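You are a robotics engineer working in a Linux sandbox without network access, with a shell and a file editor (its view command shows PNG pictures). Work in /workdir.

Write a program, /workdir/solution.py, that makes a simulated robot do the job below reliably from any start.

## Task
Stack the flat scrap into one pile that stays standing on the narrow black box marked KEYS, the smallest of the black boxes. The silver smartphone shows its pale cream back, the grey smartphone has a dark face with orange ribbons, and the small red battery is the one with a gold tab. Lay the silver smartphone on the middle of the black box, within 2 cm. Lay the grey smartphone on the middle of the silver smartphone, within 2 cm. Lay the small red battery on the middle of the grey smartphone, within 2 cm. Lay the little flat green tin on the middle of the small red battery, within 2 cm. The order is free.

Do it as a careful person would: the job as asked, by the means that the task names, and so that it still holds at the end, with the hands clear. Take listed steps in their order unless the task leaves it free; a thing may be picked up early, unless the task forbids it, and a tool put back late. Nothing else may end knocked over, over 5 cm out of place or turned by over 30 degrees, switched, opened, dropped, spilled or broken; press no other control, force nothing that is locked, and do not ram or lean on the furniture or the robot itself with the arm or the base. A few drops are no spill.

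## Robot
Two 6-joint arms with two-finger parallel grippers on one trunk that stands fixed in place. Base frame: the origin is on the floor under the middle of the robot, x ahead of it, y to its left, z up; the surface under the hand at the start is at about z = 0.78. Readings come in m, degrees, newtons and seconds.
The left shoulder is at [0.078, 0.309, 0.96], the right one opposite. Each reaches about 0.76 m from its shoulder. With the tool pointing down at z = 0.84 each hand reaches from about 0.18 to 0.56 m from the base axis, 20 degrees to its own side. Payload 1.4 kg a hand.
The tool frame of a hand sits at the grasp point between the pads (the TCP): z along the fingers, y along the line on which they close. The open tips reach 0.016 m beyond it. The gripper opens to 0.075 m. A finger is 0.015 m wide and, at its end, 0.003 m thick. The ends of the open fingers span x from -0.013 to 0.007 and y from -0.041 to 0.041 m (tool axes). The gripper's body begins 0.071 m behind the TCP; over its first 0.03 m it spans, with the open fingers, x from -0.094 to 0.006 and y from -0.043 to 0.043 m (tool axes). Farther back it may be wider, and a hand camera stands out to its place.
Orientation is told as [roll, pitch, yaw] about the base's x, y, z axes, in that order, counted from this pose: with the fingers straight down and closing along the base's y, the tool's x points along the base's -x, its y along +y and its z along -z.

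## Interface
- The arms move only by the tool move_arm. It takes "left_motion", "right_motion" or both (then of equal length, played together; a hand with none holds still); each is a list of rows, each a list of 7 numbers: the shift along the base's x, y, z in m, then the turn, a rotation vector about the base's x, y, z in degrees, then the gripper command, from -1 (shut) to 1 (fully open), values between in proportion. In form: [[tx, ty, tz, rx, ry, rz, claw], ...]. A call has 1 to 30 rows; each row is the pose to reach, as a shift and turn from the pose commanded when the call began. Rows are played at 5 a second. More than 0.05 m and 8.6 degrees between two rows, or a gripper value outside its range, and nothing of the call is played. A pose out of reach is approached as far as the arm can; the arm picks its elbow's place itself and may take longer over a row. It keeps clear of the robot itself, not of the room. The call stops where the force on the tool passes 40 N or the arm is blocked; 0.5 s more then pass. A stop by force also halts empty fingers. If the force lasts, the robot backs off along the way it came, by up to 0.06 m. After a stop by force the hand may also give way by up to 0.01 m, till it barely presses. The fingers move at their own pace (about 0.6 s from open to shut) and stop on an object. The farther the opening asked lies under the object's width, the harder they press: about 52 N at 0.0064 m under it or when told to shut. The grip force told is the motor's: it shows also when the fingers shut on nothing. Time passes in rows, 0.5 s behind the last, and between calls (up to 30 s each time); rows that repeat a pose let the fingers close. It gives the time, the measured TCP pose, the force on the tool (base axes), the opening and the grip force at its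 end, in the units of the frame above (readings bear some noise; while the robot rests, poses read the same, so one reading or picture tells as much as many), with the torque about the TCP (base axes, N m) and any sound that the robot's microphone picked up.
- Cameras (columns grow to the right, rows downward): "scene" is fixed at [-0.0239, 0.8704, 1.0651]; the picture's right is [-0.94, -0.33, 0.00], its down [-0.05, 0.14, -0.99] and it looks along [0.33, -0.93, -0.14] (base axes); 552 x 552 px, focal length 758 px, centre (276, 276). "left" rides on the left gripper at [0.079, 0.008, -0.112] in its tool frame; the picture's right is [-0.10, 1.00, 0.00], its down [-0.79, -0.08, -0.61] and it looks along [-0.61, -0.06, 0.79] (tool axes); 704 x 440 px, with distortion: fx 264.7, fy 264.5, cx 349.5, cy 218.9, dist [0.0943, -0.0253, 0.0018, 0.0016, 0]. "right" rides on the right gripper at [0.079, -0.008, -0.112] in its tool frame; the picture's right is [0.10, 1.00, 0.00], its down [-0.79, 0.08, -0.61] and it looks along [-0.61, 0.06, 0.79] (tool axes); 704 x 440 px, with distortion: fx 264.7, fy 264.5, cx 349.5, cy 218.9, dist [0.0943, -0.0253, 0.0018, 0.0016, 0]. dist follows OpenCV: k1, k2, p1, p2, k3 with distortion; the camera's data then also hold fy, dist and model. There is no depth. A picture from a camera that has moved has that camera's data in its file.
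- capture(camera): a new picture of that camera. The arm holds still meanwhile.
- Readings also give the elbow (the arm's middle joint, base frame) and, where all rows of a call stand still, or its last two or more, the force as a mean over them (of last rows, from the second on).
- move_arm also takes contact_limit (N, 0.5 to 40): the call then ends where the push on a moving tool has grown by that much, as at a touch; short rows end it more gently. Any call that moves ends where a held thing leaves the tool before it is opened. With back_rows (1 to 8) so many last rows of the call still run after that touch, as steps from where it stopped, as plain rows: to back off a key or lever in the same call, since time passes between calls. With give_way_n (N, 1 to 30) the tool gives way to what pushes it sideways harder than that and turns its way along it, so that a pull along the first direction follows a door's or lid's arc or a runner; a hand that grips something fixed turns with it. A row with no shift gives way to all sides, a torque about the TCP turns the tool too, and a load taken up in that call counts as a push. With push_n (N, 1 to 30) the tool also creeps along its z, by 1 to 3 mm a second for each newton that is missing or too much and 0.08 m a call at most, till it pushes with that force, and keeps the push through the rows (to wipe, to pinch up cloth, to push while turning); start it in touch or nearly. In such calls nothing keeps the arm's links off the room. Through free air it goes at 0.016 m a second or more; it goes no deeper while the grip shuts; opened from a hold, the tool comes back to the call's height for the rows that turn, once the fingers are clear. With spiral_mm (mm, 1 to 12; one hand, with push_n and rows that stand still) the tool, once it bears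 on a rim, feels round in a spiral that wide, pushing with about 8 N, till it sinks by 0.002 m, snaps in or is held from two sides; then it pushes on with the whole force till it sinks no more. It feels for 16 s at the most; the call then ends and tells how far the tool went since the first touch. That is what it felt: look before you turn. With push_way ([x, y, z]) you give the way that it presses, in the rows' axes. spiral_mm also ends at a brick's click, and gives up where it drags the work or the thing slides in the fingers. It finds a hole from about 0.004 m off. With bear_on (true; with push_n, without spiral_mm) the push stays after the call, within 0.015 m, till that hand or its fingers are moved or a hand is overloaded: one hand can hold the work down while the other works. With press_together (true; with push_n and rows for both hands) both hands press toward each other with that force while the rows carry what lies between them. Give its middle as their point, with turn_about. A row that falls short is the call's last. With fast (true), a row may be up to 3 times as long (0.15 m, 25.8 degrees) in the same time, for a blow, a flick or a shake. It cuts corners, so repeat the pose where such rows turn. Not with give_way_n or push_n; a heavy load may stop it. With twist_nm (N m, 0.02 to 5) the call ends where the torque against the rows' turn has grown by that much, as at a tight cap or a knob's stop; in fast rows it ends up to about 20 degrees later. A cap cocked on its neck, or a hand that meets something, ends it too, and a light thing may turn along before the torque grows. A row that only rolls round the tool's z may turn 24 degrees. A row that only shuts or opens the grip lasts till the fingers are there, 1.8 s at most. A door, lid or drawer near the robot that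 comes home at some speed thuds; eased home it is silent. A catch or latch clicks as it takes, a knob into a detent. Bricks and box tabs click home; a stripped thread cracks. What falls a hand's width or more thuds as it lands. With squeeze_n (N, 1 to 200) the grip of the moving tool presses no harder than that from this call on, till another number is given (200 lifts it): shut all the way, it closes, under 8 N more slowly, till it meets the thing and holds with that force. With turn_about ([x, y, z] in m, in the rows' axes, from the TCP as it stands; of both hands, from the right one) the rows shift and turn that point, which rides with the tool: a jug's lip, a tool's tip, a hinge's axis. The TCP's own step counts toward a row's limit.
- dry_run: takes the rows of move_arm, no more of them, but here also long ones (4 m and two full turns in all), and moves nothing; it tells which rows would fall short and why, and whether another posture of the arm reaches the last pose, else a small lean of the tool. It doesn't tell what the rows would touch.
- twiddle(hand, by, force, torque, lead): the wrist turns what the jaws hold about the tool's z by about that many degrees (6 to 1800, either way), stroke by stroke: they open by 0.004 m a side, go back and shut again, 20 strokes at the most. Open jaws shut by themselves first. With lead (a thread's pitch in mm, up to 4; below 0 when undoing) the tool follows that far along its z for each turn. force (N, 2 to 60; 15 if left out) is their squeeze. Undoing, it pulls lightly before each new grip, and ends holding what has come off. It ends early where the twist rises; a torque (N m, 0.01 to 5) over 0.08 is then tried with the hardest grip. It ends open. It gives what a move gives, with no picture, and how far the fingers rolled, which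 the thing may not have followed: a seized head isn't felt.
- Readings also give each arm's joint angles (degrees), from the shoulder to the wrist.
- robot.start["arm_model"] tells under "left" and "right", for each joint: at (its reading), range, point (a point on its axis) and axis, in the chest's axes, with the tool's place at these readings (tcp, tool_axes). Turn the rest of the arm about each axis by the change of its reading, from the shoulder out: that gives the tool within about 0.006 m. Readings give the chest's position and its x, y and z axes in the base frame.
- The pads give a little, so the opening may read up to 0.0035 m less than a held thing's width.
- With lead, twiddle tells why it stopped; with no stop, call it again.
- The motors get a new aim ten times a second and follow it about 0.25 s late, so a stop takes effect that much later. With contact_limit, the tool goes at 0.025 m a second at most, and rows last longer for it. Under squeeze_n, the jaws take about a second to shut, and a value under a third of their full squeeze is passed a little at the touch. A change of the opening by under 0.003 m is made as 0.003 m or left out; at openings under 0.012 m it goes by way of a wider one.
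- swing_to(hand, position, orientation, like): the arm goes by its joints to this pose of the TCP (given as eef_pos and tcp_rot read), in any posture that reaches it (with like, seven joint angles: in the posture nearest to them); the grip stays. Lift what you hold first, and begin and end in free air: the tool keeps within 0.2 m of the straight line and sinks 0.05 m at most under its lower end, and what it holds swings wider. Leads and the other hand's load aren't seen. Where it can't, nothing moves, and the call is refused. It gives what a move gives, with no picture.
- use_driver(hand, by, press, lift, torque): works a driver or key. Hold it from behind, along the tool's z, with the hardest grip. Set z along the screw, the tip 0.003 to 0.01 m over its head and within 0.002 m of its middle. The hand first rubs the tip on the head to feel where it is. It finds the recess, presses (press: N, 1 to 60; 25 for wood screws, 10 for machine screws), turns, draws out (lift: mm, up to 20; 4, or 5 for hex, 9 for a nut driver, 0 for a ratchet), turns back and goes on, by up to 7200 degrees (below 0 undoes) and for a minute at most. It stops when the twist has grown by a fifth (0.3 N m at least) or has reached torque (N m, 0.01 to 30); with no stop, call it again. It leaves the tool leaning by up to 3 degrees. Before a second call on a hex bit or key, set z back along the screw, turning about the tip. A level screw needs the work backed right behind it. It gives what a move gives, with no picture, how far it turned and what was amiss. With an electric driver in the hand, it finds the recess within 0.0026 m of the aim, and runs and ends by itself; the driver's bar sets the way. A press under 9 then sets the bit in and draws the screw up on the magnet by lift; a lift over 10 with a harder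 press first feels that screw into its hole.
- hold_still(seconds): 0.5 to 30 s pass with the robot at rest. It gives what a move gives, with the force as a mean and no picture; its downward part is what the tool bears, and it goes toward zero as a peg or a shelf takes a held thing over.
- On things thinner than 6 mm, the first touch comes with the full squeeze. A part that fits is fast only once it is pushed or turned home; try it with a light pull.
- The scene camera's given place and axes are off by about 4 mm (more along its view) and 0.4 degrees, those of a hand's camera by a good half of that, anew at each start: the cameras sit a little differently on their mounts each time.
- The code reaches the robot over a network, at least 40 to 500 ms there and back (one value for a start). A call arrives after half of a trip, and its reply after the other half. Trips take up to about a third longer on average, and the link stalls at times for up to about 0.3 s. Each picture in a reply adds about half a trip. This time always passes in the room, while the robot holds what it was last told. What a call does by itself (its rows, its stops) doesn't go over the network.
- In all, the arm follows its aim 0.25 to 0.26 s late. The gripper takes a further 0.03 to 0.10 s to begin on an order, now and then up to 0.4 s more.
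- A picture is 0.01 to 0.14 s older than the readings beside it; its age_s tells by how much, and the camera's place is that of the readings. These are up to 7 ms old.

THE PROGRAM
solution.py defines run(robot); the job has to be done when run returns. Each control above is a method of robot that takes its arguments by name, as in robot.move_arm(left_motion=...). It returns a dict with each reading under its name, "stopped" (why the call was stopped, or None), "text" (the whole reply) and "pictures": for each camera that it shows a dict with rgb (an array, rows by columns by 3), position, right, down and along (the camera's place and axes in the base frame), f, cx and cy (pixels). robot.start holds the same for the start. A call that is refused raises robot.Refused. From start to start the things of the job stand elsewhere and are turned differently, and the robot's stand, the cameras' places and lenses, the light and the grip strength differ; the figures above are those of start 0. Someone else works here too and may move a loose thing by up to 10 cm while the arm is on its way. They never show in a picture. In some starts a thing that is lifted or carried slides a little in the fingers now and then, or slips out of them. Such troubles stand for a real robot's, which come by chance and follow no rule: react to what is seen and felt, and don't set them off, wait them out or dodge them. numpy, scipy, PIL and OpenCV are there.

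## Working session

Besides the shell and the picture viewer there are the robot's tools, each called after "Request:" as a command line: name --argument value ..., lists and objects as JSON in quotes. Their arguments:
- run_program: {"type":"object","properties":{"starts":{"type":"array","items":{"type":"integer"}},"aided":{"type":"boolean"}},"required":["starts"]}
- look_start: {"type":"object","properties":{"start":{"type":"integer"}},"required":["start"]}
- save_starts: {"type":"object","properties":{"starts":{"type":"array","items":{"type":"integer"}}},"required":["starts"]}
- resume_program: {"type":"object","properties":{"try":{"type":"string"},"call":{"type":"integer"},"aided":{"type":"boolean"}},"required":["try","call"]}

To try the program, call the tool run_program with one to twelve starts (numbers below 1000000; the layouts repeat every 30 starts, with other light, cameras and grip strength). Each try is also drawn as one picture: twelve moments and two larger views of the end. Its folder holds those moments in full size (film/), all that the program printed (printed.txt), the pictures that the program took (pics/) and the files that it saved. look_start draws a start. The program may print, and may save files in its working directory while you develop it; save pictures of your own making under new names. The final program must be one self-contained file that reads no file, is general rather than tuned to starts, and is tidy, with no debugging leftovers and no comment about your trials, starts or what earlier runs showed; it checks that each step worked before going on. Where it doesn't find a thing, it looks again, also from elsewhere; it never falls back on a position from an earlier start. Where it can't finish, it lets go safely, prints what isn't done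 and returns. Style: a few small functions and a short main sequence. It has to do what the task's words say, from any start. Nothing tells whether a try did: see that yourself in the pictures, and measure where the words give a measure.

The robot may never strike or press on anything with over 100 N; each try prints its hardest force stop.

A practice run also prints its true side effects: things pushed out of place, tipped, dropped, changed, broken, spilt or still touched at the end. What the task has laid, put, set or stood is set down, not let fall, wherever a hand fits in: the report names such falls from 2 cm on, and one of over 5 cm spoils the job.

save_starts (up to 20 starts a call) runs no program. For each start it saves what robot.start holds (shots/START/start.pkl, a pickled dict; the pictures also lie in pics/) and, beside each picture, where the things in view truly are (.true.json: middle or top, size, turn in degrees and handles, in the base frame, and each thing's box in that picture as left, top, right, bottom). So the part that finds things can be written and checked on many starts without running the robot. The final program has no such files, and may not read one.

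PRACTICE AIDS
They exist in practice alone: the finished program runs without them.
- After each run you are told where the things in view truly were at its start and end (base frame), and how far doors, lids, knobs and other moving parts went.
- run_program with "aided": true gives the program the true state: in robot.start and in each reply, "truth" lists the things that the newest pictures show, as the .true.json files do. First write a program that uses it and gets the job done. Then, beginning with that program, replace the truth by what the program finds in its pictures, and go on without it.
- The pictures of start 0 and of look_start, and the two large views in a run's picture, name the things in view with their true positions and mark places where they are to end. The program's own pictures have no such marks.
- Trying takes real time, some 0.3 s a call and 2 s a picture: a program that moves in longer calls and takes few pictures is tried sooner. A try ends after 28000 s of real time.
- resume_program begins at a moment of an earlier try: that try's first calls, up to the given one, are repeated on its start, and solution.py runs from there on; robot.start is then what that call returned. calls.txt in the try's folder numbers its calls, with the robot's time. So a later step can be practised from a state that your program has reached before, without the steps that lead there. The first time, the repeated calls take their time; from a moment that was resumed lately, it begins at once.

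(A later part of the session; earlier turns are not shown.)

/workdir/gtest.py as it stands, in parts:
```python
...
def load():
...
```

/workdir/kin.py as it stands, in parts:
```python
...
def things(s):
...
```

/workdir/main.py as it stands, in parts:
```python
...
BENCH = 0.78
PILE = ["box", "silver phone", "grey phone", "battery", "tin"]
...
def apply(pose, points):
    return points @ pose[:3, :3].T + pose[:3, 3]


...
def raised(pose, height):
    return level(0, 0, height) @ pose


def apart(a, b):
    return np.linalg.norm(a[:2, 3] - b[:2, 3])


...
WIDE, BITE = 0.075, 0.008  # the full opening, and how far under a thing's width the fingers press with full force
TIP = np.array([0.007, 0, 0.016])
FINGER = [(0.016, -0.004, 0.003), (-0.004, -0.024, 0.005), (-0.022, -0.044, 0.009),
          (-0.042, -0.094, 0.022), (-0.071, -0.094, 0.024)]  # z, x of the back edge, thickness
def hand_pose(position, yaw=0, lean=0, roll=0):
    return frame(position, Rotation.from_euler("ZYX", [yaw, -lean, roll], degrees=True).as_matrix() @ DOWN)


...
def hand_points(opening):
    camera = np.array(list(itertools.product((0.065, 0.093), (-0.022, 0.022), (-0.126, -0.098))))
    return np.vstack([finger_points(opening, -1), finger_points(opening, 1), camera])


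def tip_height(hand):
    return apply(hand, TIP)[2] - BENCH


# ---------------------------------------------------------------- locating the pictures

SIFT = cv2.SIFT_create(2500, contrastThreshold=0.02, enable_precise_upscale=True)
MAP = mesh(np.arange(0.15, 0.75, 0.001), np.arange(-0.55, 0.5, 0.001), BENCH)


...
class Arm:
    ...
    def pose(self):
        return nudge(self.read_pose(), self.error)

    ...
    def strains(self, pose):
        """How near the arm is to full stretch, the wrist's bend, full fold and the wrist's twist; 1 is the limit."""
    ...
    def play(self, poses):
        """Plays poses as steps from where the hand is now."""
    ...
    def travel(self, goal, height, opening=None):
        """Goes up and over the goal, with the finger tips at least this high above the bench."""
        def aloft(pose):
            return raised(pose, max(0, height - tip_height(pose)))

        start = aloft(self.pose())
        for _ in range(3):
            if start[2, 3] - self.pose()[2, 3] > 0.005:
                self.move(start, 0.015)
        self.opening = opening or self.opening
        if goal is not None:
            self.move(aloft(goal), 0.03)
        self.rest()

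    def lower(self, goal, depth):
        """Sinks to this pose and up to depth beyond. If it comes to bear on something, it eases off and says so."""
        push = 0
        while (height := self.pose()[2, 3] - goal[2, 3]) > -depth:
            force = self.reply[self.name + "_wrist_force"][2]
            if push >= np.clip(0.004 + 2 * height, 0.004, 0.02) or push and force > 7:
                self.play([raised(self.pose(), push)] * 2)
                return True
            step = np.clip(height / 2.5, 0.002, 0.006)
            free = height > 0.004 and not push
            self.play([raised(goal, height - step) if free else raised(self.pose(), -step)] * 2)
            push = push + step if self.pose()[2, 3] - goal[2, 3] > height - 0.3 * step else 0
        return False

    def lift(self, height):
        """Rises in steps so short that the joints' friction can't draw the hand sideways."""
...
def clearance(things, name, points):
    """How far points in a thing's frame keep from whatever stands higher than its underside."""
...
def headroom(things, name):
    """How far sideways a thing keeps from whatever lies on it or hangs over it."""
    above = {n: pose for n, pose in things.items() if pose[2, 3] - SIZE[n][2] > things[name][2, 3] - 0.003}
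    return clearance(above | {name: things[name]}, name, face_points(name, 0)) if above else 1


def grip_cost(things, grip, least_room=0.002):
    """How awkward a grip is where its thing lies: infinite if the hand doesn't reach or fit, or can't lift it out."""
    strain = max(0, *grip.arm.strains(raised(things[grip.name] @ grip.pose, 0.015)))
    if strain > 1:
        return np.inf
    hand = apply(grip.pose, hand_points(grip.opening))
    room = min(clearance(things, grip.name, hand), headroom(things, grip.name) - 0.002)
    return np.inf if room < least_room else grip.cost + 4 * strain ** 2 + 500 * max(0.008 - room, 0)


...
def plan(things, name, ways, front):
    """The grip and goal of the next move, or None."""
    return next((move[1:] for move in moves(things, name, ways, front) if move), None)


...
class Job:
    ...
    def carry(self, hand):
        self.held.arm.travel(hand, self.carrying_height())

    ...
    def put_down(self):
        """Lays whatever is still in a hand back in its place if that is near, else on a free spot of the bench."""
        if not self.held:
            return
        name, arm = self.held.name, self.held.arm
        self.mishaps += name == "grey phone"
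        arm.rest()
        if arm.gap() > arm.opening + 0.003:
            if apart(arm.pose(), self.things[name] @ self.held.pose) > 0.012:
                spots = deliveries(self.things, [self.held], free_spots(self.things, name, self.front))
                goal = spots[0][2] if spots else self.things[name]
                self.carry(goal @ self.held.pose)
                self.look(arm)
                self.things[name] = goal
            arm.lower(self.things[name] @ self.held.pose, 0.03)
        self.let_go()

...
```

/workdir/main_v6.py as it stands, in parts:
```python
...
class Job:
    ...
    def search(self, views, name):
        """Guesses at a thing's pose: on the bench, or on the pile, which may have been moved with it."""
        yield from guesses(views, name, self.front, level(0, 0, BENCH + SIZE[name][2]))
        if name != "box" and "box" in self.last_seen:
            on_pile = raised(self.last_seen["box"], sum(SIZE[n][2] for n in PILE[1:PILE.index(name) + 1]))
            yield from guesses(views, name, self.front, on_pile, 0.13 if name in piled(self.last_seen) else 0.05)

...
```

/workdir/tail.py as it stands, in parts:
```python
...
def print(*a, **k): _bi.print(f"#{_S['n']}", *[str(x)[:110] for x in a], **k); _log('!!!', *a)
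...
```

```bash
cd /workdir && export OMP_NUM_THREADS=1 && for d in runs/*/; do grep -m1 SURVEY $d/log.txt 2>/dev/null; done | awk '{print $4}' | sort -n | uniq -c | tr '\n' ';'; echo; ls shots | head -70 | tr '\n' ' '; python - <<'E'
import pickle,numpy as np,glob
for s in range(30):
    try: d=pickle.load(open(f'/workdir/shots/{s}/start.pkl','rb'))
    except Exception as e: continue
    c=d['pictures']['scene']; print(s,np.round(c['position'],2),np.round(c['along'],2))
E
```

```text
      1 0.234;      2 0.236;      3 0.237;      5 0.238;      2 0.24;      2 0.241;      1 0.243;      1 0.246;      1 0.283;      1 0.284;      4 0.285;      5 0.287;      2 0.289;      3 0.29;      3 0.291;      3 0.292;      4 0.293;      2 0.294;      3 0.295;      3 0.296;      1 0.297;      1 0.298;      1 0.299;      1 0.333;      1 0.335;      2 0.336;      2 0.337;      3 0.338;      2 0.339;      6 0.34;      3 0.341;      2 0.342;
0 1 10 11 12 13 14 15 16 17 18 19 2 20 21 22 23 24 25 26 27 28 29 3 4 5 6 7 8 9 0 [-0.02  0.87  1.07] [ 0.33 -0.93 -0.14]
1 [ 0.96 -0.91  1.15] [-0.53  0.81 -0.24]
2 [0.65 0.85 1.23] [-0.29 -0.89 -0.35]
3 [ 0.91 -0.2   1.09] [-0.95  0.16 -0.27]
4 [ 0.86 -0.51  1.18] [-0.64  0.65 -0.41]
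5 [ 0.91 -0.49  1.1 ] [-0.74  0.62 -0.26]
6 [ 0.89 -0.38  1.09] [-0.81  0.52 -0.27]
7 [ 0.83 -0.55  1.07] [-0.68  0.7  -0.22]
8 [ 0.24 -0.67  1.16] [ 0.08  0.92 -0.38]
9 [0.63 0.9  1.09] [-0.42 -0.88 -0.21]
10 [ 0.4  -0.66  1.19] [-0.14  0.89 -0.43]
11 [ 0.94 -0.27  1.12] [-0.85  0.43 -0.3 ]
12 [0.55 0.88 1.09] [-0.24 -0.95 -0.19]
13 [ 0.84 -0.84  1.35] [-0.44  0.79 -0.43]
14 [ 0.78 -0.56  1.19] [-0.62  0.67 -0.41]
15 [-0.05  0.89  1.14] [ 0.35 -0.9  -0.25]
16 [ 0.8  -0.5   1.16] [-0.65  0.67 -0.35]
17 [ 0.58 -0.61  1.27] [-0.35  0.78 -0.52]
18 [ 0.92 -0.5   1.11] [-0.71  0.64 -0.3 ]
19 [ 0.87 -0.36  1.07] [-0.81  0.54 -0.24]
20 [ 0.76 -0.65  1.16] [-0.59  0.71 -0.39]
21 [ 0.04 -0.75  1.18] [ 0.35  0.88 -0.33]
22 [ 0.71 -0.91  1.36] [-0.38  0.82 -0.43]
23 [-0.14  1.02  1.21] [ 0.39 -0.88 -0.26]
24 [0.3  0.71 1.08] [-0.03 -0.97 -0.23]
25 [ 0.87 -0.4   1.24] [-0.69  0.57 -0.45]
26 [ 0.57 -0.65  1.23] [-0.35  0.82 -0.45]
27 [ 0.58 -0.64  1.13] [-0.4   0.85 -0.35]
28 [ 0.91 -0.48  1.19] [-0.69  0.6  -0.41]
29 [ 0.69 -0.94  1.29] [-0.4   0.84 -0.37]
```

```bash
cd /workdir && export OMP_NUM_THREADS=1 && cat > beam.py <<'E'
import pickle,numpy as np,cv2,itertools,main as M,sys
X,Z=float(sys.argv[1]),float(sys.argv[2])
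ims=[]
for s in (8,10,24,21,12,26):
    d=pickle.load(open(f'shots/{s}/start.pkl','rb')); c=d['pictures']['scene']
    im=cv2.resize(c['rgb'][...,::-1],None,fx=1,fy=1).copy()
    im=(255*(im/255.)**0.6).astype(np.uint8)
    def pr(p):
        q=np.array(p)-c['position']; z=q@c['along']
        return np.stack([c['cx']+c['f']*(q@c['right'])/z,c['cy']+c['f']*(q@c['down'])/z],-1)
    L=pr([[X,y,Z] for y in np.linspace(-.42,.42,30)])
    for p in L: cv2.circle(im,tuple(p.round().astype(int)),1,(0,255,255),-1)
    for a in ('left','right'):
        r,p,y=d[a+'_tcp_rot']; H=M.hand_pose(d[a+'_eef_pos'],y,-p,r)
        for q in pr(M.apply(H,np.array(list(itertools.product((0.065, 0.093), (-0.022, 0.022), (-0.126, -0.098)))))): cv2.circle(im,tuple(q.round().astype(int)),1,(0,0,255),-1)
    ims.append(im)
cv2.imwrite('beam.png',np.vstack([np.hstack(ims[:3]),np.hstack(ims[3:])]))
E
python beam.py 0.16 0.865
```

```text
(no output)
```

View /workdir/beam.png

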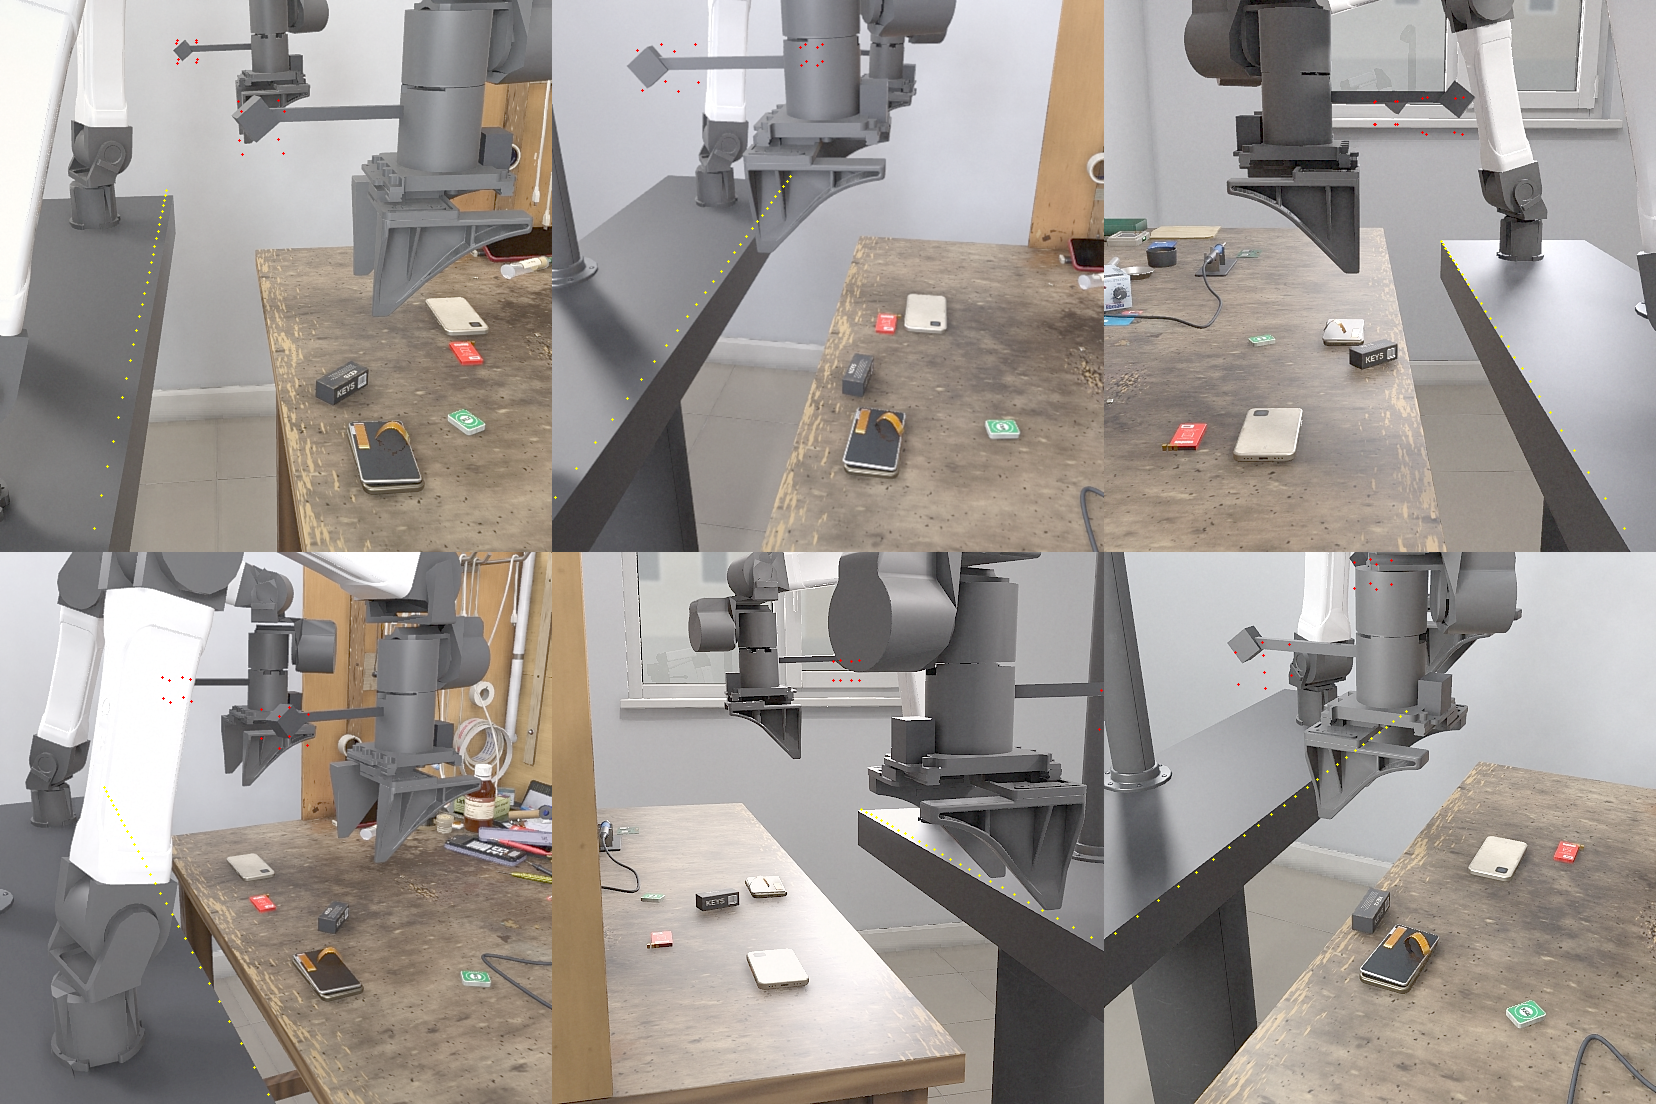

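```bash
cd /workdir && export OMP_NUM_THREADS=1 && sed -i 's/(0.065, 0.093), (-0.022, 0.022), (-0.126, -0.098)/(0.073, 0.103), (-0.02, 0.02), (-0.136, -0.106)/' beam.py && python beam.py 0.17 0.86
```

```text
(no output)
```

View /workdir/beam.png

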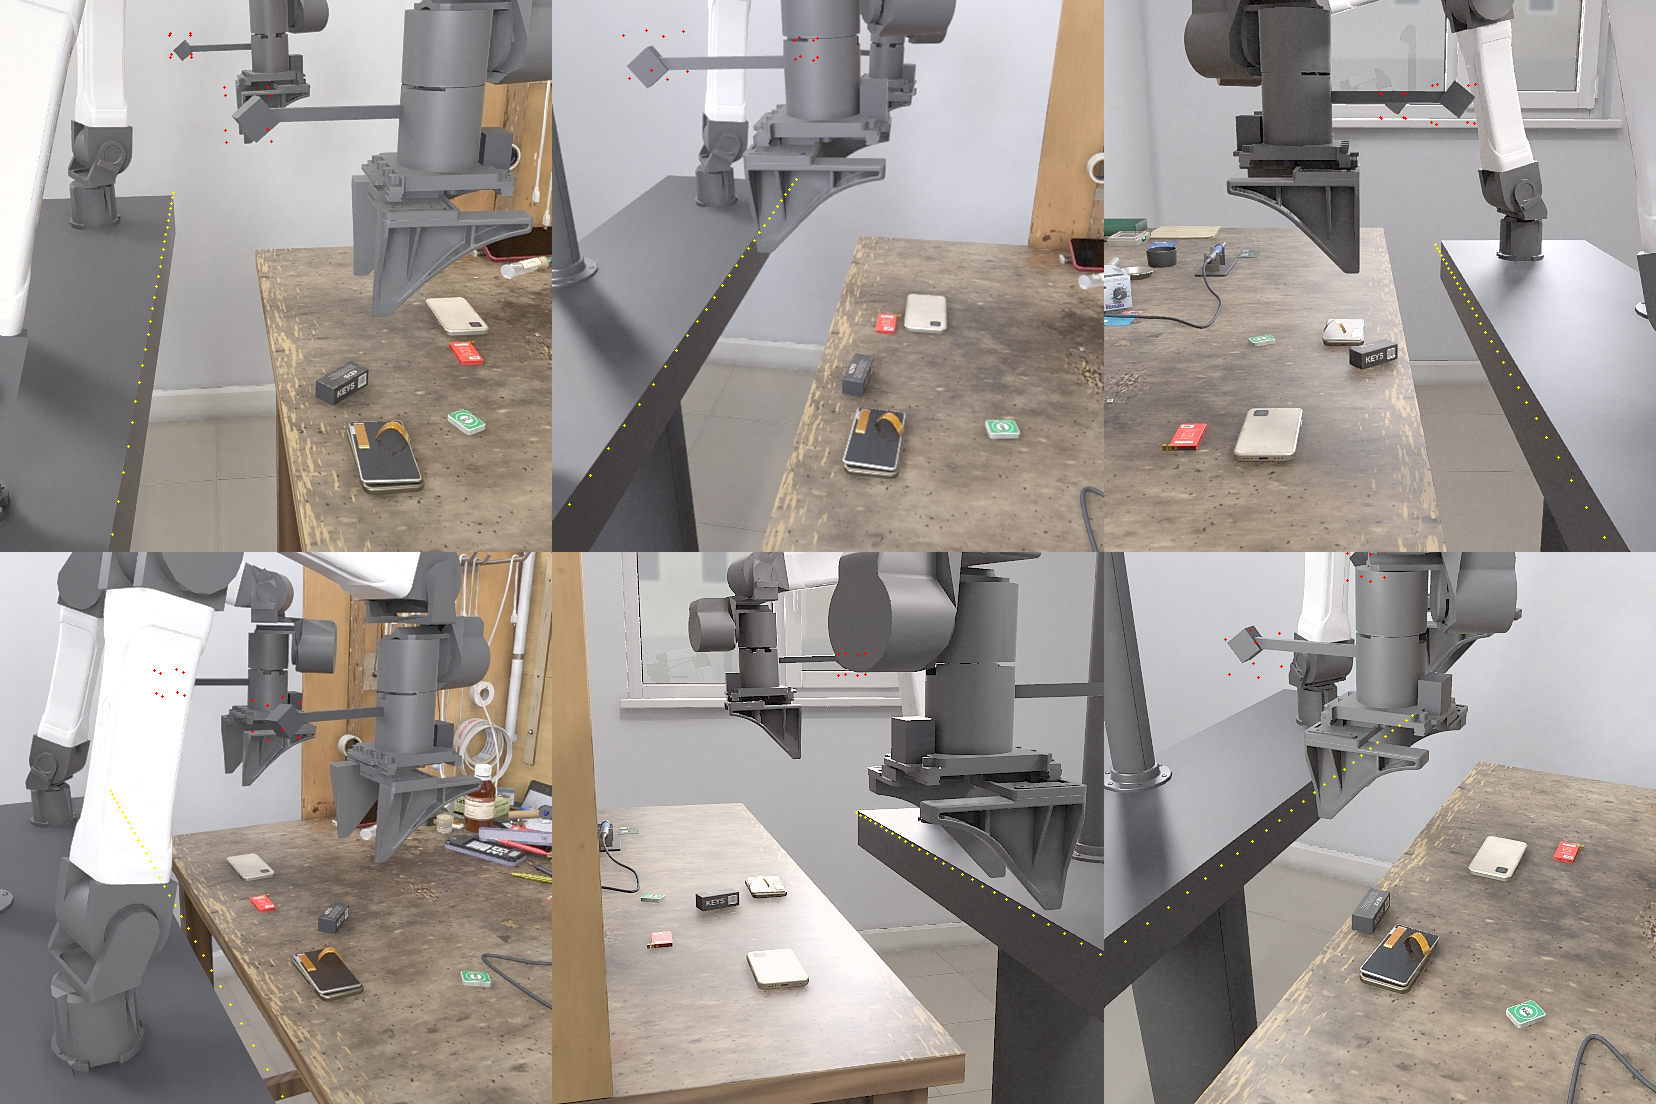

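```bash
cd /workdir && cat > solution.py <<'E'
def run(robot):
    s = robot.start
    for k in ("right_eef_pos", "right_tcp_rot", "right_wrist_force", "right_ft_torque", "right_joint angles"):
        print(k, s.get(k))
    robot.capture(camera="scene")
    robot.capture(camera="left")
    robot.capture(camera="right")
    r = robot.dry_run(right_motion=[[0, 0, -0.01, 0, 0, 0, -0.4], [0, 0, -0.025, 0, 0, 0, -0.4]])
    print(r["text"][:600])
E
```

```text
(no output)
```

Request:
resume_program --try "029_start166" --call 345

```text
start 166: the program ran to its end; ended at 517 s after 4 calls; force stops 0; side effects: wick tin is still touched; picture: runs/030_start166/film.png
truly, at the start (base frame, m): old smartphone middle [0.425, 0.202, 0.784], turned -90.0 degrees; spares box middle [0.38, 0.014, 0.79], turned 39.0 degrees; old smartphone middle [0.37, -0.12, 0.783], turned -90.0 degrees; small scrap battery middle [0.46, 0.049, 0.782], turned -90.0 degrees; solder wick tin middle [0.539, 0.02, 0.783], turned -17.0 degrees; phone display middle [0.37, -0.118, 0.795], turned -93.0 degrees; USB cable plug middle [0.668, 0.278, 0.898], turned -92.0 degrees; iron cord middle [0.602, -0.252, 0.786]; USB cable plug middle [0.689, 0.28, 0.863], turned -100.0 degrees; USB cable middle [0.67, 0.282, 1.118]; flux syringe middle [0.678, 0.292, 0.789], turned -155.0 degrees; USB cable middle [0.689, 0.288, 1.101]; masking tape roll middle [0.668, 0.399, 0.928], turned 0.0 degrees; USB cable plug middle [0.71, 0.268, 0.859], turned -90.0 degrees; card reader middle [0.651, 0.368, 0.784], turned -178.0 degrees; USB cable middle [0.712, 0.284, 1.096]
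truly, at the end (base frame, m): old smartphone middle [0.383, 0.015, 0.804], turned 40.0 degrees; spares box middle [0.381, 0.014, 0.79], turned 39.0 degrees; old smartphone middle [0.382, 0.011, 0.811], turned -143.0 degrees; small scrap battery middle [0.372, 0.002, 0.82], turned -81.0 degrees; solder wick tin middle [0.322, -0.057, 0.808], turned -87.0 degrees; phone display middle [0.378, 0.006, 0.823], turned -144.0 degrees; iron cord middle [0.602, -0.252, 0.786]; masking tape roll middle [0.668, 0.399, 0.928], turned 0.0 degrees; SIM adapter middle [0.682, -0.227, 0.781], turned 4.0 degrees; earphone bud middle [0.646, 0.272, 1.078], turned -91.0 degrees; station heat knob middle [0.699, -0.236, 0.807], turned to -120.0 degrees (shut -120.0, open 120.0); sticker film middle [0.728, -0.147, 0.781], turned -166.0 degrees; plastic card middle [0.715, -0.194, 0.78], turned -178.0 degrees; card reader middle [0.651, 0.368, 0.784], turned -178.0 degrees; USB cable plug middle [0.668, 0.278, 0.898], turned -92.0 degrees; SIM adapter middle [0.746, -0.104, 0.78], turned -147.0 degrees
truly, parts that move: station heat knob turns from -120 (shut) to 120 (open) degrees: -120 at the start, -120 to -120 on the way, -120 at the end; station power switch turns from -10 (shut) to 10 (open) degrees: -10 at the start, -10 to -10 on the way, -10 at the end
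right_eef_pos [0.3181, -0.0629, 0.8189]
right_tcp_rot [-3.8, -35.7, 7.2]
right_wrist_force [-0.2, -2.1, 10.3]
right_ft_torque [0.0, 1.54, 0.09]
right_joint angles [50.8, 15.5, 0.0, 130.0, 9.6, 116.7, 38.8]
every row is in reach
```

```bash
cd /workdir && ls runs/030_start166/pics | tail -8; cat main.py tail.py > solution.py
```

```text
389_scene.json
389_scene.png
390_left.json
390_left.png
391_right.json
391_right.png
```

View /workdir/runs/030_start166/pics/389_scene.png

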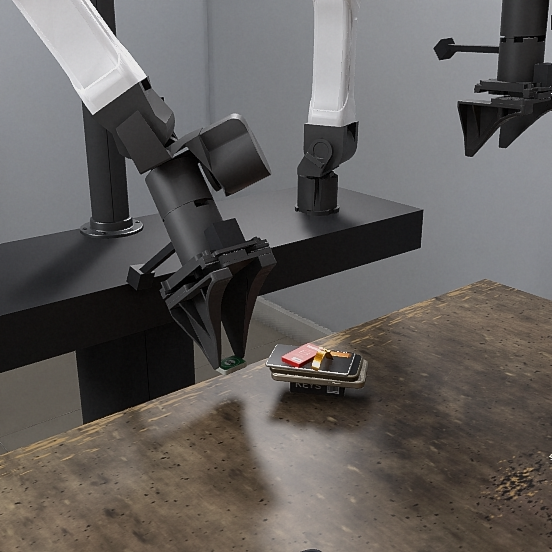

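```bash
cd /workdir && export OMP_NUM_THREADS=1 && cat > drift.py <<'E'
import re,glob,numpy as np,sys
vec=lambda s:np.array([float(x) for x in s.split()])
out=[]
for d in sorted(glob.glob('runs/*/log.txt')):
    if int(d[5:8])<int(sys.argv[1]): continue
    seq=None;name=None
    for l in open(d):
        if l.startswith('PLAN'): name=l.split()[1]
        m=re.search(r'#(\d+) .* (\w+)<(\w+)\S* n\d+ ask\[(.*?)\] got\[(.*?)\].* z(\S+) ',l)
        if m and m[2]=='lower' and m[3]=='place':
            a,g=vec(m[4]),vec(m[5])
            if seq is None: seq=dict(d=d[5:-8],n=m[1],name=name,e=a[:2].copy(),E=[],z=[],dz=[])
            if abs(a[:2]).max()>0: seq['e']=a[:2].copy()
            seq['e']-=g[:2]; seq['E'].append(np.hypot(*seq['e'])); seq['z'].append(float(m[6])); seq['dz'].append(g[2])
        elif m and seq: out.append(seq); seq=None
print(len(out))
fin=np.array([s['E'][-1] for s in out]); mx=np.array([max(s['E']) for s in out])
print('final',np.percentile(fin,[50,75,90,97,100]).round(1),'max',np.percentile(mx,[50,75,90,97,100]).round(1))
for s in out:
    if max(s['E'])>4.5: print(s['d'],s['n'],s['name'],' '.join(f'{e:.0f}@{z-s["z"][-1]:.0f}' for e,z in zip(s['E'],s['z'])))
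E
python drift.py 18
```

```text
125
final [1.1 1.6 2.8 4.6 9.1] max [ 2.1  3.   3.9  4.9 16. ]
018_start77 72 silver 2@9 3@6 0@1 1@3 1@2 1@2 2@1 2@1 3@1 3@-0 4@-0 4@-0 4@-0 4@-1 5@-1 5@-1 5@0
021_start67 333 tin 1@7 0@4 0@2 1@0 2@0 4@0 5@-0 5@0
022_start125 127 grey 1@8 2@8 3@6 2@4 2@3 2@3 3@2 3@2 4@2 4@1 4@0 4@-0 4@-0 5@-0 4@0
026_start157 306 tin 0@7 1@4 0@1 1@0 2@0 4@0 6@-0 6@0
026_start176 138 grey 0@9 5@9 5@4 0@1 1@0 1@0 1@-0 0@-0 1@0
029_start152 100 silver 4@15 5@11 1@4 1@3 1@1 1@1 0@0 0@-0 1@-0 1@0
029_start166 319 tin 7@6 7@0 8@0 10@-0 11@-1 12@-1 14@-1 16@-2 9@0
029_start166 431 tin 1@9 2@9 3@9 8@8 4@-0 4@-0 4@-0 4@0
```

```bash
cd /workdir && export OMP_NUM_THREADS=1 && python - <<'E'
s=open('main.py').read()
def rep(a,b):
    global s
    assert s.count(a)==1,a
    s=s.replace(a,b)
rep('''TIP = np.array([0.007, 0, 0.016])
''','''TIP, CAMERA = np.array([0.007, 0, 0.016]), np.array([0.079, 0, -0.112])
BEAM_FRONT, BEAM_TOP = 0.205, 0.865  # where a hand's camera meets the beam that carries the arms
''')
rep('''    camera = np.array(list(itertools.product((0.065, 0.093), (-0.022, 0.022), (-0.126, -0.098))))
''','''    camera = CAMERA + list(itertools.product((-0.014, 0.014), (-0.022, 0.022), (-0.014, 0.014)))
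''')
rep('''    return apply(hand, TIP)[2] - BENCH

''','''    return apply(hand, TIP)[2] - BENCH


def beam_room(hand):
    x, _, z = apply(hand, CAMERA)
    return max(x - BEAM_FRONT, z - BEAM_TOP)

''')
rep('''        """Goes up and over the goal, with the finger tips at least this high above the bench."""
        def aloft(pose):
            return raised(pose, max(0, height - tip_height(pose)))
''','''        """Goes up and over the goal: the finger tips at least this high above the bench, the camera above the beam."""
        def aloft(pose):
            return raised(pose, max(0, height - tip_height(pose), BEAM_TOP + 0.025 - apply(pose, CAMERA)[2]))
''')
rep('''            free = height > 0.004 and not push
            self.play([raised(goal, height - step) if free else raised(self.pose(), -step)] * 2)
''','''            steer = height > 0.004 and (not push or apart(self.pose(), goal) > 0.004)
            self.play([raised(goal, height - step) if steer else raised(self.pose(), -step)] * 2)
''')
rep('''    strain = max(0, *grip.arm.strains(raised(things[grip.name] @ grip.pose, 0.015)))
    if strain > 1:
        return np.inf
    hand = apply(grip.pose, hand_points(grip.opening))
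    room = min(clearance(things, grip.name, hand), headroom(things, grip.name) - 0.002)
''','''    hand = things[grip.name] @ grip.pose
    strain = max(0, *grip.arm.strains(raised(hand, 0.015)))
    if strain > 1:
        return np.inf
    points = apply(grip.pose, hand_points(grip.opening))
    room = min(clearance(things, grip.name, points), headroom(things, grip.name) - 0.002, beam_room(hand))
''')
rep('''                goal = spots[0][2] if spots else self.things[name]
                self.carry(goal @ self.held.pose)
''','''                goal = spots[0][2] if spots else self.things[name]
                arm.lift(0.008)
                self.carry(goal @ self.held.pose)
''')
open('main.py','w').write(s)
E
cp main.py main_v11.py; awk 'length>120' main.py; cat plantest.py
```

```text
import sys,time,pickle,numpy as np, main as M, kin
from multiprocessing import Pool
class R: pass
NAMES={'box':'box','silver phone':'silver','grey phone':'grey','battery':'battery','tin':'tin'}
def one(s):
    r=R(); r.start=pickle.load(open(f'shots/{s%30}/start.pkl','rb'))
    job=M.Job(r); th=kin.things(s%30)
    things={n:M.level(*th[k]['centre'][:2],M.BENCH+M.SIZE[n][2],th[k]['yaw']) for n,k in NAMES.items()}
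    front=things['grey phone'][0,3]-0.085
    rng=np.random.default_rng(s)
    if s>=30:
        for a in job.arms: a.error=np.r_[rng.normal(0,0.005,3),rng.normal(0,0.04,3)]
    out=[]; t=time.time()
    for _ in range(10):
        k=len(M.piled(things))
        if k==5: break
        try: g,goal=M.plan(things,M.PILE[k],job.ways,front)
        except M.Setback as e: out.append('FAIL '+str(e)); break
        e=M.Rotation.from_matrix(g.pose[:3,:3]@M.DOWN).as_euler('ZYX',degrees=True).round().astype(int)
        rel=np.degrees(M.offset(goal,things[M.BELOW[g.name]])[5])
        out.append(f"{g.name[:3]} {g.arm.name[0]} {e[0]},{-e[1]}{' narrow' if g.opening-g.width<0.02 else ''} c{M.grip_cost(things,g):.1f} "+(f"t{rel:.0f} d{M.apart(goal,things[M.BELOW[g.name]])*1e3:.0f} C{M.grip_cost(things|{g.name:goal},g):.1f}" if goal[2,3]>0.8 else f"SPOT{goal[:2,3].round(2)}"))
        things[g.name]=goal
    return f"{s}: "+' | '.join(out)+f" {time.time()-t:.0f}s"
if __name__=='__main__':
    with Pool(2) as p:
        for l in p.map(one,range(int(sys.argv[1]),int(sys.argv[2]))): print(l)
```

```bash
cd /workdir && export OMP_NUM_THREADS=1 OPENBLAS_NUM_THREADS=1 && python - <<'E'
s=open('plantest.py').read()
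s=s.replace("""        try: g,goal=M.plan(things,M.PILE[k],job.ways,front)
        except M.Setback as e: out.append('FAIL '+str(e)); break
""","""        mv=M.plan(things,M.PILE[k],job.ways,front)
        if not mv: out.append('FAIL '+M.PILE[k]); break
        g,goal=mv
""").replace("+f\" {time.time()-t:.0f}s\"","")
open('plantest.py','w').write(s)
open('plantest10.py','w').write(s.replace('main as M','main_v10 as M'))
E
time python plantest.py 0 90 > pt11.txt; python plantest10.py 0 90 > pt10.txt; diff pt10.txt pt11.txt | cut -c1-260; grep -c SPOT pt10.txt pt11.txt; grep -c FAIL pt10.txt pt11.txt
```

```text
pt10.txt:6
pt11.txt:6
pt10.txt:0
pt11.txt:0
real	1m12.263s
user	2m12.636s
sys	0m0.233s
```

```bash
cd /workdir && cat main.py tail.py > solution.py
```

```text
(no output)
```

Request:
run_program --starts '[163,156,161,169,170,172,177]'

```text
start 163: the program ran to its end; ended at 568 s after 353 calls; force stops 0; side effects: none; picture: runs/031_start163/film.png
truly, at the start (base frame, m): old smartphone middle [0.572, 0.171, 0.784], turned -90.0 degrees; spares box middle [0.398, 0.012, 0.79], turned 170.0 degrees; old smartphone middle [0.42, -0.12, 0.783], turned -90.0 degrees; small scrap battery middle [0.433, 0.078, 0.782], turned -90.0 degrees; solder wick tin middle [0.552, 0.034, 0.783], turned -70.0 degrees; phone display middle [0.42, -0.118, 0.795], turned -93.0 degrees; charging socket middle [0.655, 0.095, 0.781], turned -80.0 degrees; USB cable plug middle [0.718, 0.278, 0.898], turned -92.0 degrees; iron cord middle [0.652, -0.252, 0.786]; USB cable middle [0.72, 0.282, 1.118]; USB cable middle [0.739, 0.288, 1.101]; USB cable plug middle [0.739, 0.281, 0.863], turned -100.0 degrees; masking tape roll middle [0.718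, 0.399, 0.928], turned 0.0 degrees; flux syringe middle [0.728, 0.292, 0.789], turned -155.0 degrees; card reader middle [0.701, 0.368, 0.784], turned -178.0 degrees; USB cable middle [0.761, 0.284, 1.096]
truly, at the end (base frame, m): old smartphone middle [0.397, 0.012, 0.804], turned -9.0 degrees; spares box middle [0.397, 0.012, 0.79], turned 171.0 degrees; old smartphone middle [0.397, 0.013, 0.811], turned 170.0 degrees; small scrap battery middle [0.392, 0.012, 0.82], turned -114.0 degrees; solder wick tin middle [0.391, 0.01, 0.826], turned -24.0 degrees; soldering iron middle [0.665, -0.524, 0.811], turned 0.0 degrees; phone display middle [0.401, 0.011, 0.823], turned 168.0 degrees
truly, parts that move: station heat knob turns from -120 (shut) to 120 (open) degrees: -120 at the start, -120 to -120 on the way, -120 at the end; station power switch turns from -10 (shut) to 10 (open) degrees: -10 at the start, -10 to -10 on the way, -10 at the end
#32 Setback: the silver phone has moved.
#353 The pile stands.

start 156: the program ran to its end; ended at 577 s after 356 calls; force stops 0; side effects: none; picture: runs/031_start156/film.png
truly, at the start (base frame, m): old smartphone middle [0.339, 0.236, 0.784], turned -90.0 degrees; spares box middle [0.405, -0.077, 0.79], turned 7.0 degrees; old smartphone middle [0.32, -0.12, 0.783], turned -90.0 degrees; small scrap battery middle [0.321, 0.153, 0.782], turned -90.0 degrees; solder wick tin middle [0.479, -0.106, 0.783], turned 10.0 degrees; phone display middle [0.32, -0.118, 0.795], turned -93.0 degrees; iron cord middle [0.552, -0.252, 0.786]; USB cable plug middle [0.618, 0.278, 0.898], turned -92.0 degrees; USB cable middle [0.62, 0.282, 1.118]; SIM adapter middle [0.632, -0.227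, 0.781], turned 4.0 degrees; USB cable plug middle [0.639, 0.28, 0.863], turned -100.0 degrees; USB cable middle [0.639, 0.288, 1.101]; USB cable plug middle [0.66, 0.268, 0.859], turned -90.0 degrees; plastic card middle [0.665, -0.194, 0.78], turned -178.0 degrees; flux syringe middle [0.628, 0.292, 0.789], turned -155.0 degrees; USB cable middle [0.662, 0.284, 1.096]
truly, at the end (base frame, m): old smartphone middle [0.408, -0.078, 0.804], turned -8.0 degrees; spares box middle [0.406, -0.077, 0.79], turned 7.0 degrees; old smartphone middle [0.407, -0.077, 0.811], turned 170.0 degrees; small scrap battery middle [0.401, -0.076, 0.82], turned -128.0 degrees; solder wick tin middle [0.401, -0.076, 0.826], turned -20.0 degrees; masking tape roll middle [0.618, 0.399, 0.928], turned 0.0 degrees; soldering iron middle [0.565, -0.524, 0.811], turned 0.0 degrees; iron rest middle [0.565, -0.515, 0.8], turned -90.0 degrees; earphone bud middle [0.596, 0.272, 1.078], turned -91.0 degrees; iron cord middle [0.552, -0.252, 0.786]; card reader middle [0.601, 0.368, 0.784], turned -178.0 degrees; speaker board middle [0.525, -0.65, 0.781], turned -90.0 degrees; phone display middle [0.41, -0.079, 0.823], turned 169.0 degrees; USB cable middle [0.62, 0.282, 1.118]; USB cable middle [0.639, 0.288, 1.101]; USB cable plug middle [0.639, 0.28, 0.863], turned -100.0 degrees
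truly, parts that move: station heat knob turns from -120 (shut) to 120 (open) degrees: -120 at the start, -120 to -120 on the way, -120 at the end; station power switch turns from -10 (shut) to 10 (open) degrees: -10 at the start, -10 to -10 on the way, -10 at the end
#32 Setback: the silver phone has moved.
#356 The pile stands.

start 161: the program ran to its end; ended at 462 s after 318 calls; force stops 0; side effects: none; picture: runs/031_start161/film.png
truly, at the start (base frame, m): old smartphone middle [0.426, 0.225, 0.784], turned -90.0 degrees; spares box middle [0.331, -0.028, 0.79], turned -53.0 degrees; old smartphone middle [0.37, -0.12, 0.783], turned -90.0 degrees; small scrap battery middle [0.506, 0.066, 0.782], turned -90.0 degrees; solder wick tin middle [0.467, -0.023, 0.783], turned -89.0 degrees; phone display middle [0.37, -0.118, 0.795], turned -93.0 degrees; charging socket middle [0.605, 0.095, 0.781], turned -80.0 degrees; USB cable plug middle [0.668, 0.278, 0.898], turned -92.0 degrees; iron cord middle [0.602, -0.252, 0.786]; USB cable plug middle [0.689, 0.28, 0.863], turned -100.0 degrees; USB cable middle [0.67, 0.282, 1.118]; masking tape roll middle [0.668, 0.399, 0.928], turned 0.0 degrees; flux syringe middle [0.678, 0.292, 0.789], turned -155.0 degrees; USB cable middle [0.689, 0.288, 1.101]; USB cable plug middle [0.71, 0.268, 0.859], turned -90.0 degrees; card reader middle [0.651, 0.368, 0.784], turned -178.0 degrees
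truly, at the end (base frame, m): old smartphone middle [0.331, -0.028, 0.804], turned -7.0 degrees; spares box middle [0.33, -0.028, 0.79], turned -53.0 degrees; old smartphone middle [0.33, -0.028, 0.811], turned -55.0 degrees; small scrap battery middle [0.334, -0.036, 0.82], turned -174.0 degrees; solder wick tin middle [0.333, -0.036, 0.826], turned 6.0 degrees; soldering iron middle [0.615, -0.524, 0.811], turned 0.0 degrees; masking tape roll middle [0.668, 0.399, 0.928], turned 0.0 degrees; iron rest middle [0.615, -0.515, 0.8], turned -90.0 degrees; iron cord middle [0.602, -0.252, 0.786]; USB cable plug middle [0.668, 0.278, 0.898], turned -92.0 degrees; phone display middle [0.331, -0.028, 0.823], turned -55.0 degrees; card reader middle [0.651, 0.368, 0.784], turned -178.0 degrees; speaker board middle [0.575, -0.65, 0.781], turned -90.0 degrees; USB cable middle [0.689, 0.288, 1.101]
truly, parts that move: station heat knob turns from -120 (shut) to 120 (open) degrees: -120 at the start, -120 to -120 on the way, -120 at the end; station power switch turns from -10 (shut) to 10 (open) degrees: -10 at the start, -10 to -10 on the way, -10 at the end
#318 The pile stands.

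start 169: the program ran to its end; ended at 445 s after 307 calls; force stops 0; side effects: none; picture: runs/031_start169/film.png
truly, at the start (base frame, m): old smartphone middle [0.387, 0.186, 0.784], turned -90.0 degrees; spares box middle [0.321, 0.021, 0.79], turned 21.0 degrees; old smartphone middle [0.32, -0.12, 0.783], turned -90.0 degrees; small scrap battery middle [0.438, 0.195, 0.782], turned -90.0 degrees; solder wick tin middle [0.429, -0.107, 0.783], turned 87.0 degrees; phone display middle [0.32, -0.118, 0.795], turned -93.0 degrees; charging socket middle [0.555, 0.095, 0.781], turned -80.0 degrees; USB cable middle [0.62, 0.282, 1.118]; flux syringe middle [0.628, 0.292, 0.789], turned -155.0 degrees; USB cable middle [0.639, 0.288, 1.101]; iron cord middle [0.552, -0.252, 0.786]; USB cable middle [0.662, 0.284, 1.096]; masking tape roll middle [0.618, 0.399, 0.928], turned 0.0 degrees; card reader middle [0.601, 0.368, 0.784], turned -178.0 degrees; USB cable middle [0.684, 0.325, 1.095]
truly, at the end (base frame, m): old smartphone middle [0.319, 0.022, 0.804], turned 21.0 degrees; spares box middle [0.321, 0.021, 0.79], turned 21.0 degrees; old smartphone middle [0.318, 0.022, 0.811], turned -160.0 degrees; small scrap battery middle [0.31, 0.021, 0.82], turned -98.0 degrees; solder wick tin middle [0.31, 0.02, 0.826], turned 82.0 degrees; masking tape roll middle [0.618, 0.399, 0.928], turned 0.0 degrees; soldering iron middle [0.565, -0.524, 0.811], turned 0.0 degrees; iron rest middle [0.565, -0.515, 0.8], turned -90.0 degrees; iron cord middle [0.552, -0.252, 0.786]; speaker board middle [0.525, -0.65, 0.781], turned -90.0 degrees; USB cable plug middle [0.639, 0.28, 0.863], turned -100.0 degrees; flux syringe middle [0.628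, 0.292, 0.789], turned -155.0 degrees; USB cable middle [0.662, 0.284, 1.096]; USB cable plug middle [0.66, 0.268, 0.859], turned -90.0 degrees; phone display middle [0.32, 0.024, 0.823], turned -161.0 degrees; USB cable middle [0.684, 0.325, 1.095]
truly, parts that move: station heat knob turns from -120 (shut) to 120 (open) degrees: -120 at the start, -120 to -120 on the way, -120 at the end; station power switch turns from -10 (shut) to 10 (open) degrees: -10 at the start, -10 to -10 on the way, -10 at the end
#307 The pile stands.

start 170: the program ran to its end; ended at 423 s after 304 calls; force stops 0; side effects: none; picture: runs/031_start170/film.png
truly, at the start (base frame, m): old smartphone middle [0.376, 0.078, 0.784], turned -90.0 degrees; spares box middle [0.417, -0.128, 0.79], turned -89.0 degrees; old smartphone middle [0.32, -0.22, 0.783], turned -90.0 degrees; small scrap battery middle [0.455, -0.068, 0.782], turned -90.0 degrees; solder wick tin middle [0.46, -0.284, 0.783], turned 101.0 degrees; phone display middle [0.32, -0.218, 0.795], turned -93.0 degrees; masking tape roll middle [0.618, 0.299, 0.928], turned 0.0 degrees; iron cord middle [0.552, -0.352, 0.786]; card reader middle [0.601, 0.268, 0.784], turned -178.0 degrees; USB cable plug middle [0.618, 0.178, 0.898], turned -92.0 degrees; USB cable plug middle [0.639, 0.18, 0.863], turned -100.0 degrees; USB cable middle [0.62, 0.182, 1.118]; flux syringe middle [0.628, 0.192, 0.789], turned -155.0 degrees; USB cable middle [0.639, 0.188, 1.101]; smartphone middle [0.67, 0.267, 0.796], turned 2.0 degrees; station heat knob middle [0.649, -0.336, 0.807], turned to -120.0 degrees (shut -120.0, open 120.0)
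truly, at the end (base frame, m): old smartphone middle [0.414, -0.129, 0.804], turned 121.0 degrees; spares box middle [0.417, -0.128, 0.79], turned -89.0 degrees; old smartphone middle [0.412, -0.128, 0.811], turned 119.0 degrees; small scrap battery middle [0.407, -0.121, 0.82], turned 0.0 degrees; solder wick tin middle [0.408, -0.121, 0.826], turned 179.0 degrees; iron cord middle [0.552, -0.352, 0.786]; phone display middle [0.413, -0.131, 0.823], turned 117.0 degrees; soldering iron middle [0.565, -0.624, 0.811], turned 0.0 degrees; iron rest middle [0.565, -0.615, 0.8], turned -90.0 degrees; card reader middle [0.601, 0.268, 0.784], turned -178.0 degrees; station heat knob middle [0.649, -0.336, 0.807], turned to -120.0 degrees (shut -120.0, open 120.0); SIM adapter middle [0.632, -0.327, 0.781], turned 4.0 degrees; USB cable plug middle [0.618, 0.178, 0.898], turned -92.0 degrees; USB cable middle [0.639, 0.188, 1.101]; station power switch middle [0.685, -0.32, 0.813], turned to -10.0 degrees (shut -10.0, open 10.0); USB cable plug middle [0.639, 0.18, 0.863], turned -100.0 degrees
truly, parts that move: station heat knob turns from -120 (shut) to 120 (open) degrees: -120 at the start, -120 to -120 on the way, -120 at the end; station power switch turns from -10 (shut) to 10 (open) degrees: -10 at the start, -10 to -10 on the way, -10 at the end
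#304 The pile stands.

start 172: the program ran to its end; ended at 496 s after 324 calls; force stops 0; side effects: none; picture: runs/031_start172/film.png
truly, at the start (base frame, m): old smartphone middle [0.483, 0.174, 0.784], turned -90.0 degrees; spares box middle [0.353, -0.055, 0.79], turned 61.0 degrees; old smartphone middle [0.37, -0.17, 0.783], turned -90.0 degrees; small scrap battery middle [0.351, 0.039, 0.782], turned -90.0 degrees; solder wick tin middle [0.466, -0.061, 0.783], turned -82.0 degrees; phone display middle [0.37, -0.168, 0.795], turned -93.0 degrees; iron cord middle [0.602, -0.302, 0.786]; masking tape roll middle [0.668, 0.349, 0.928], turned 0.0 degrees; charging socket middle [0.605, 0.045, 0.781], turned -80.0 degrees; card reader middle [0.651, 0.318, 0.784], turned -178.0 degrees
truly, at the end (base frame, m): old smartphone middle [0.353, -0.055, 0.804], turned -119.0 degrees; spares box middle [0.353, -0.055, 0.79], turned 61.0 degrees; old smartphone middle [0.355, -0.054, 0.811], turned -121.0 degrees; small scrap battery middle [0.348, -0.061, 0.82], turned 121.0 degrees; solder wick tin middle [0.349, -0.06, 0.826], turned -60.0 degrees; iron cord middle [0.602, -0.302, 0.786]; soldering iron middle [0.615, -0.574, 0.811], turned 0.0 degrees; iron rest middle [0.615, -0.565, 0.8], turned -90.0 degrees; phone display middle [0.355, -0.053, 0.823], turned -122.0 degrees; card reader middle [0.651, 0.318, 0.784], turned -178.0 degrees; speaker board middle [0.575, -0.7, 0.781], turned -90.0 degrees
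truly, parts that move: station heat knob turns from -120 (shut) to 120 (open) degrees: -120 at the start, -120 to -120 on the way, -120 at the end; station power switch turns from -10 (shut) to 10 (open) degrees: -10 at the start, -10 to -10 on the way, -10 at the end
#324 The pile stands.

start 177: the program ran to its end; ended at 709 s after 528 calls; force stops 0; side effects: none; picture: runs/031_start177/film.png
truly, at the start (base frame, m): old smartphone middle [0.493, 0.093, 0.784], turned -90.0 degrees; spares box middle [0.312, -0.157, 0.79], turned 81.0 degrees; old smartphone middle [0.37, -0.17, 0.783], turned -90.0 degrees; small scrap battery middle [0.435, -0.007, 0.782], turned -90.0 degrees; solder wick tin middle [0.413, -0.06, 0.783], turned 4.0 degrees; phone display middle [0.37, -0.168, 0.795], turned -93.0 degrees; iron cord middle [0.602, -0.302, 0.786]; masking tape roll middle [0.668, 0.349, 0.928], turned 0.0 degrees; SIM adapter middle [0.682, -0.277, 0.781], turned 4.0 degrees; station heat knob middle [0.699, -0.286, 0.807], turned to -120.0 degrees (shut -120.0, open 120.0); card reader middle [0.651, 0.318, 0.784], turned -178.0 degrees; plastic card middle [0.715, -0.244, 0.78], turned -178.0 degrees; sticker film middle [0.728, -0.197, 0.781], turned -166.0 degrees; station power switch middle [0.735, -0.27, 0.813], turned to -10.0 degrees (shut -10.0, open 10.0); earphone bud middle [0.646, 0.222, 1.078], turned -91.0 degrees; USB cable plug middle [0.668, 0.228, 0.898], turned -92.0 degrees
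truly, at the end (base frame, m): old smartphone middle [0.311, -0.158, 0.804], turned -99.0 degrees; spares box middle [0.312, -0.157, 0.79], turned 81.0 degrees; old smartphone middle [0.311, -0.16, 0.811], turned 78.0 degrees; small scrap battery middle [0.31, -0.152, 0.82], turned -39.0 degrees; solder wick tin middle [0.309, -0.152, 0.826], turned -38.0 degrees; phone display middle [0.309, -0.162, 0.823], turned 78.0 degrees; soldering iron middle [0.615, -0.574, 0.811], turned 0.0 degrees; iron cord middle [0.602, -0.302, 0.786]; masking tape roll middle [0.668, 0.349, 0.928], turned 0.0 degrees; iron rest middle [0.615, -0.565, 0.8], turned -90.0 degrees; earphone bud middle [0.646, 0.222, 1.078], turned -91.0 degrees; card reader middle [0.651, 0.318, 0.784], turned -178.0 degrees; USB cable plug middle [0.668, 0.228, 0.898], turned -92.0 degrees
truly, parts that move: station heat knob turns from -120 (shut) to 120 (open) degrees: -120 at the start, -120 to -120 on the way, -120 at the end; station power switch turns from -10 (shut) to 10 (open) degrees: -10 at the start, -10 to -10 on the way, -10 at the end
#22 via bench: grey phone
#54 Setback: the right hand has lost its hold.
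#88 via bench: grey phone
#195 Setback: the left hand has lost its hold.
#528 The pile stands.
```

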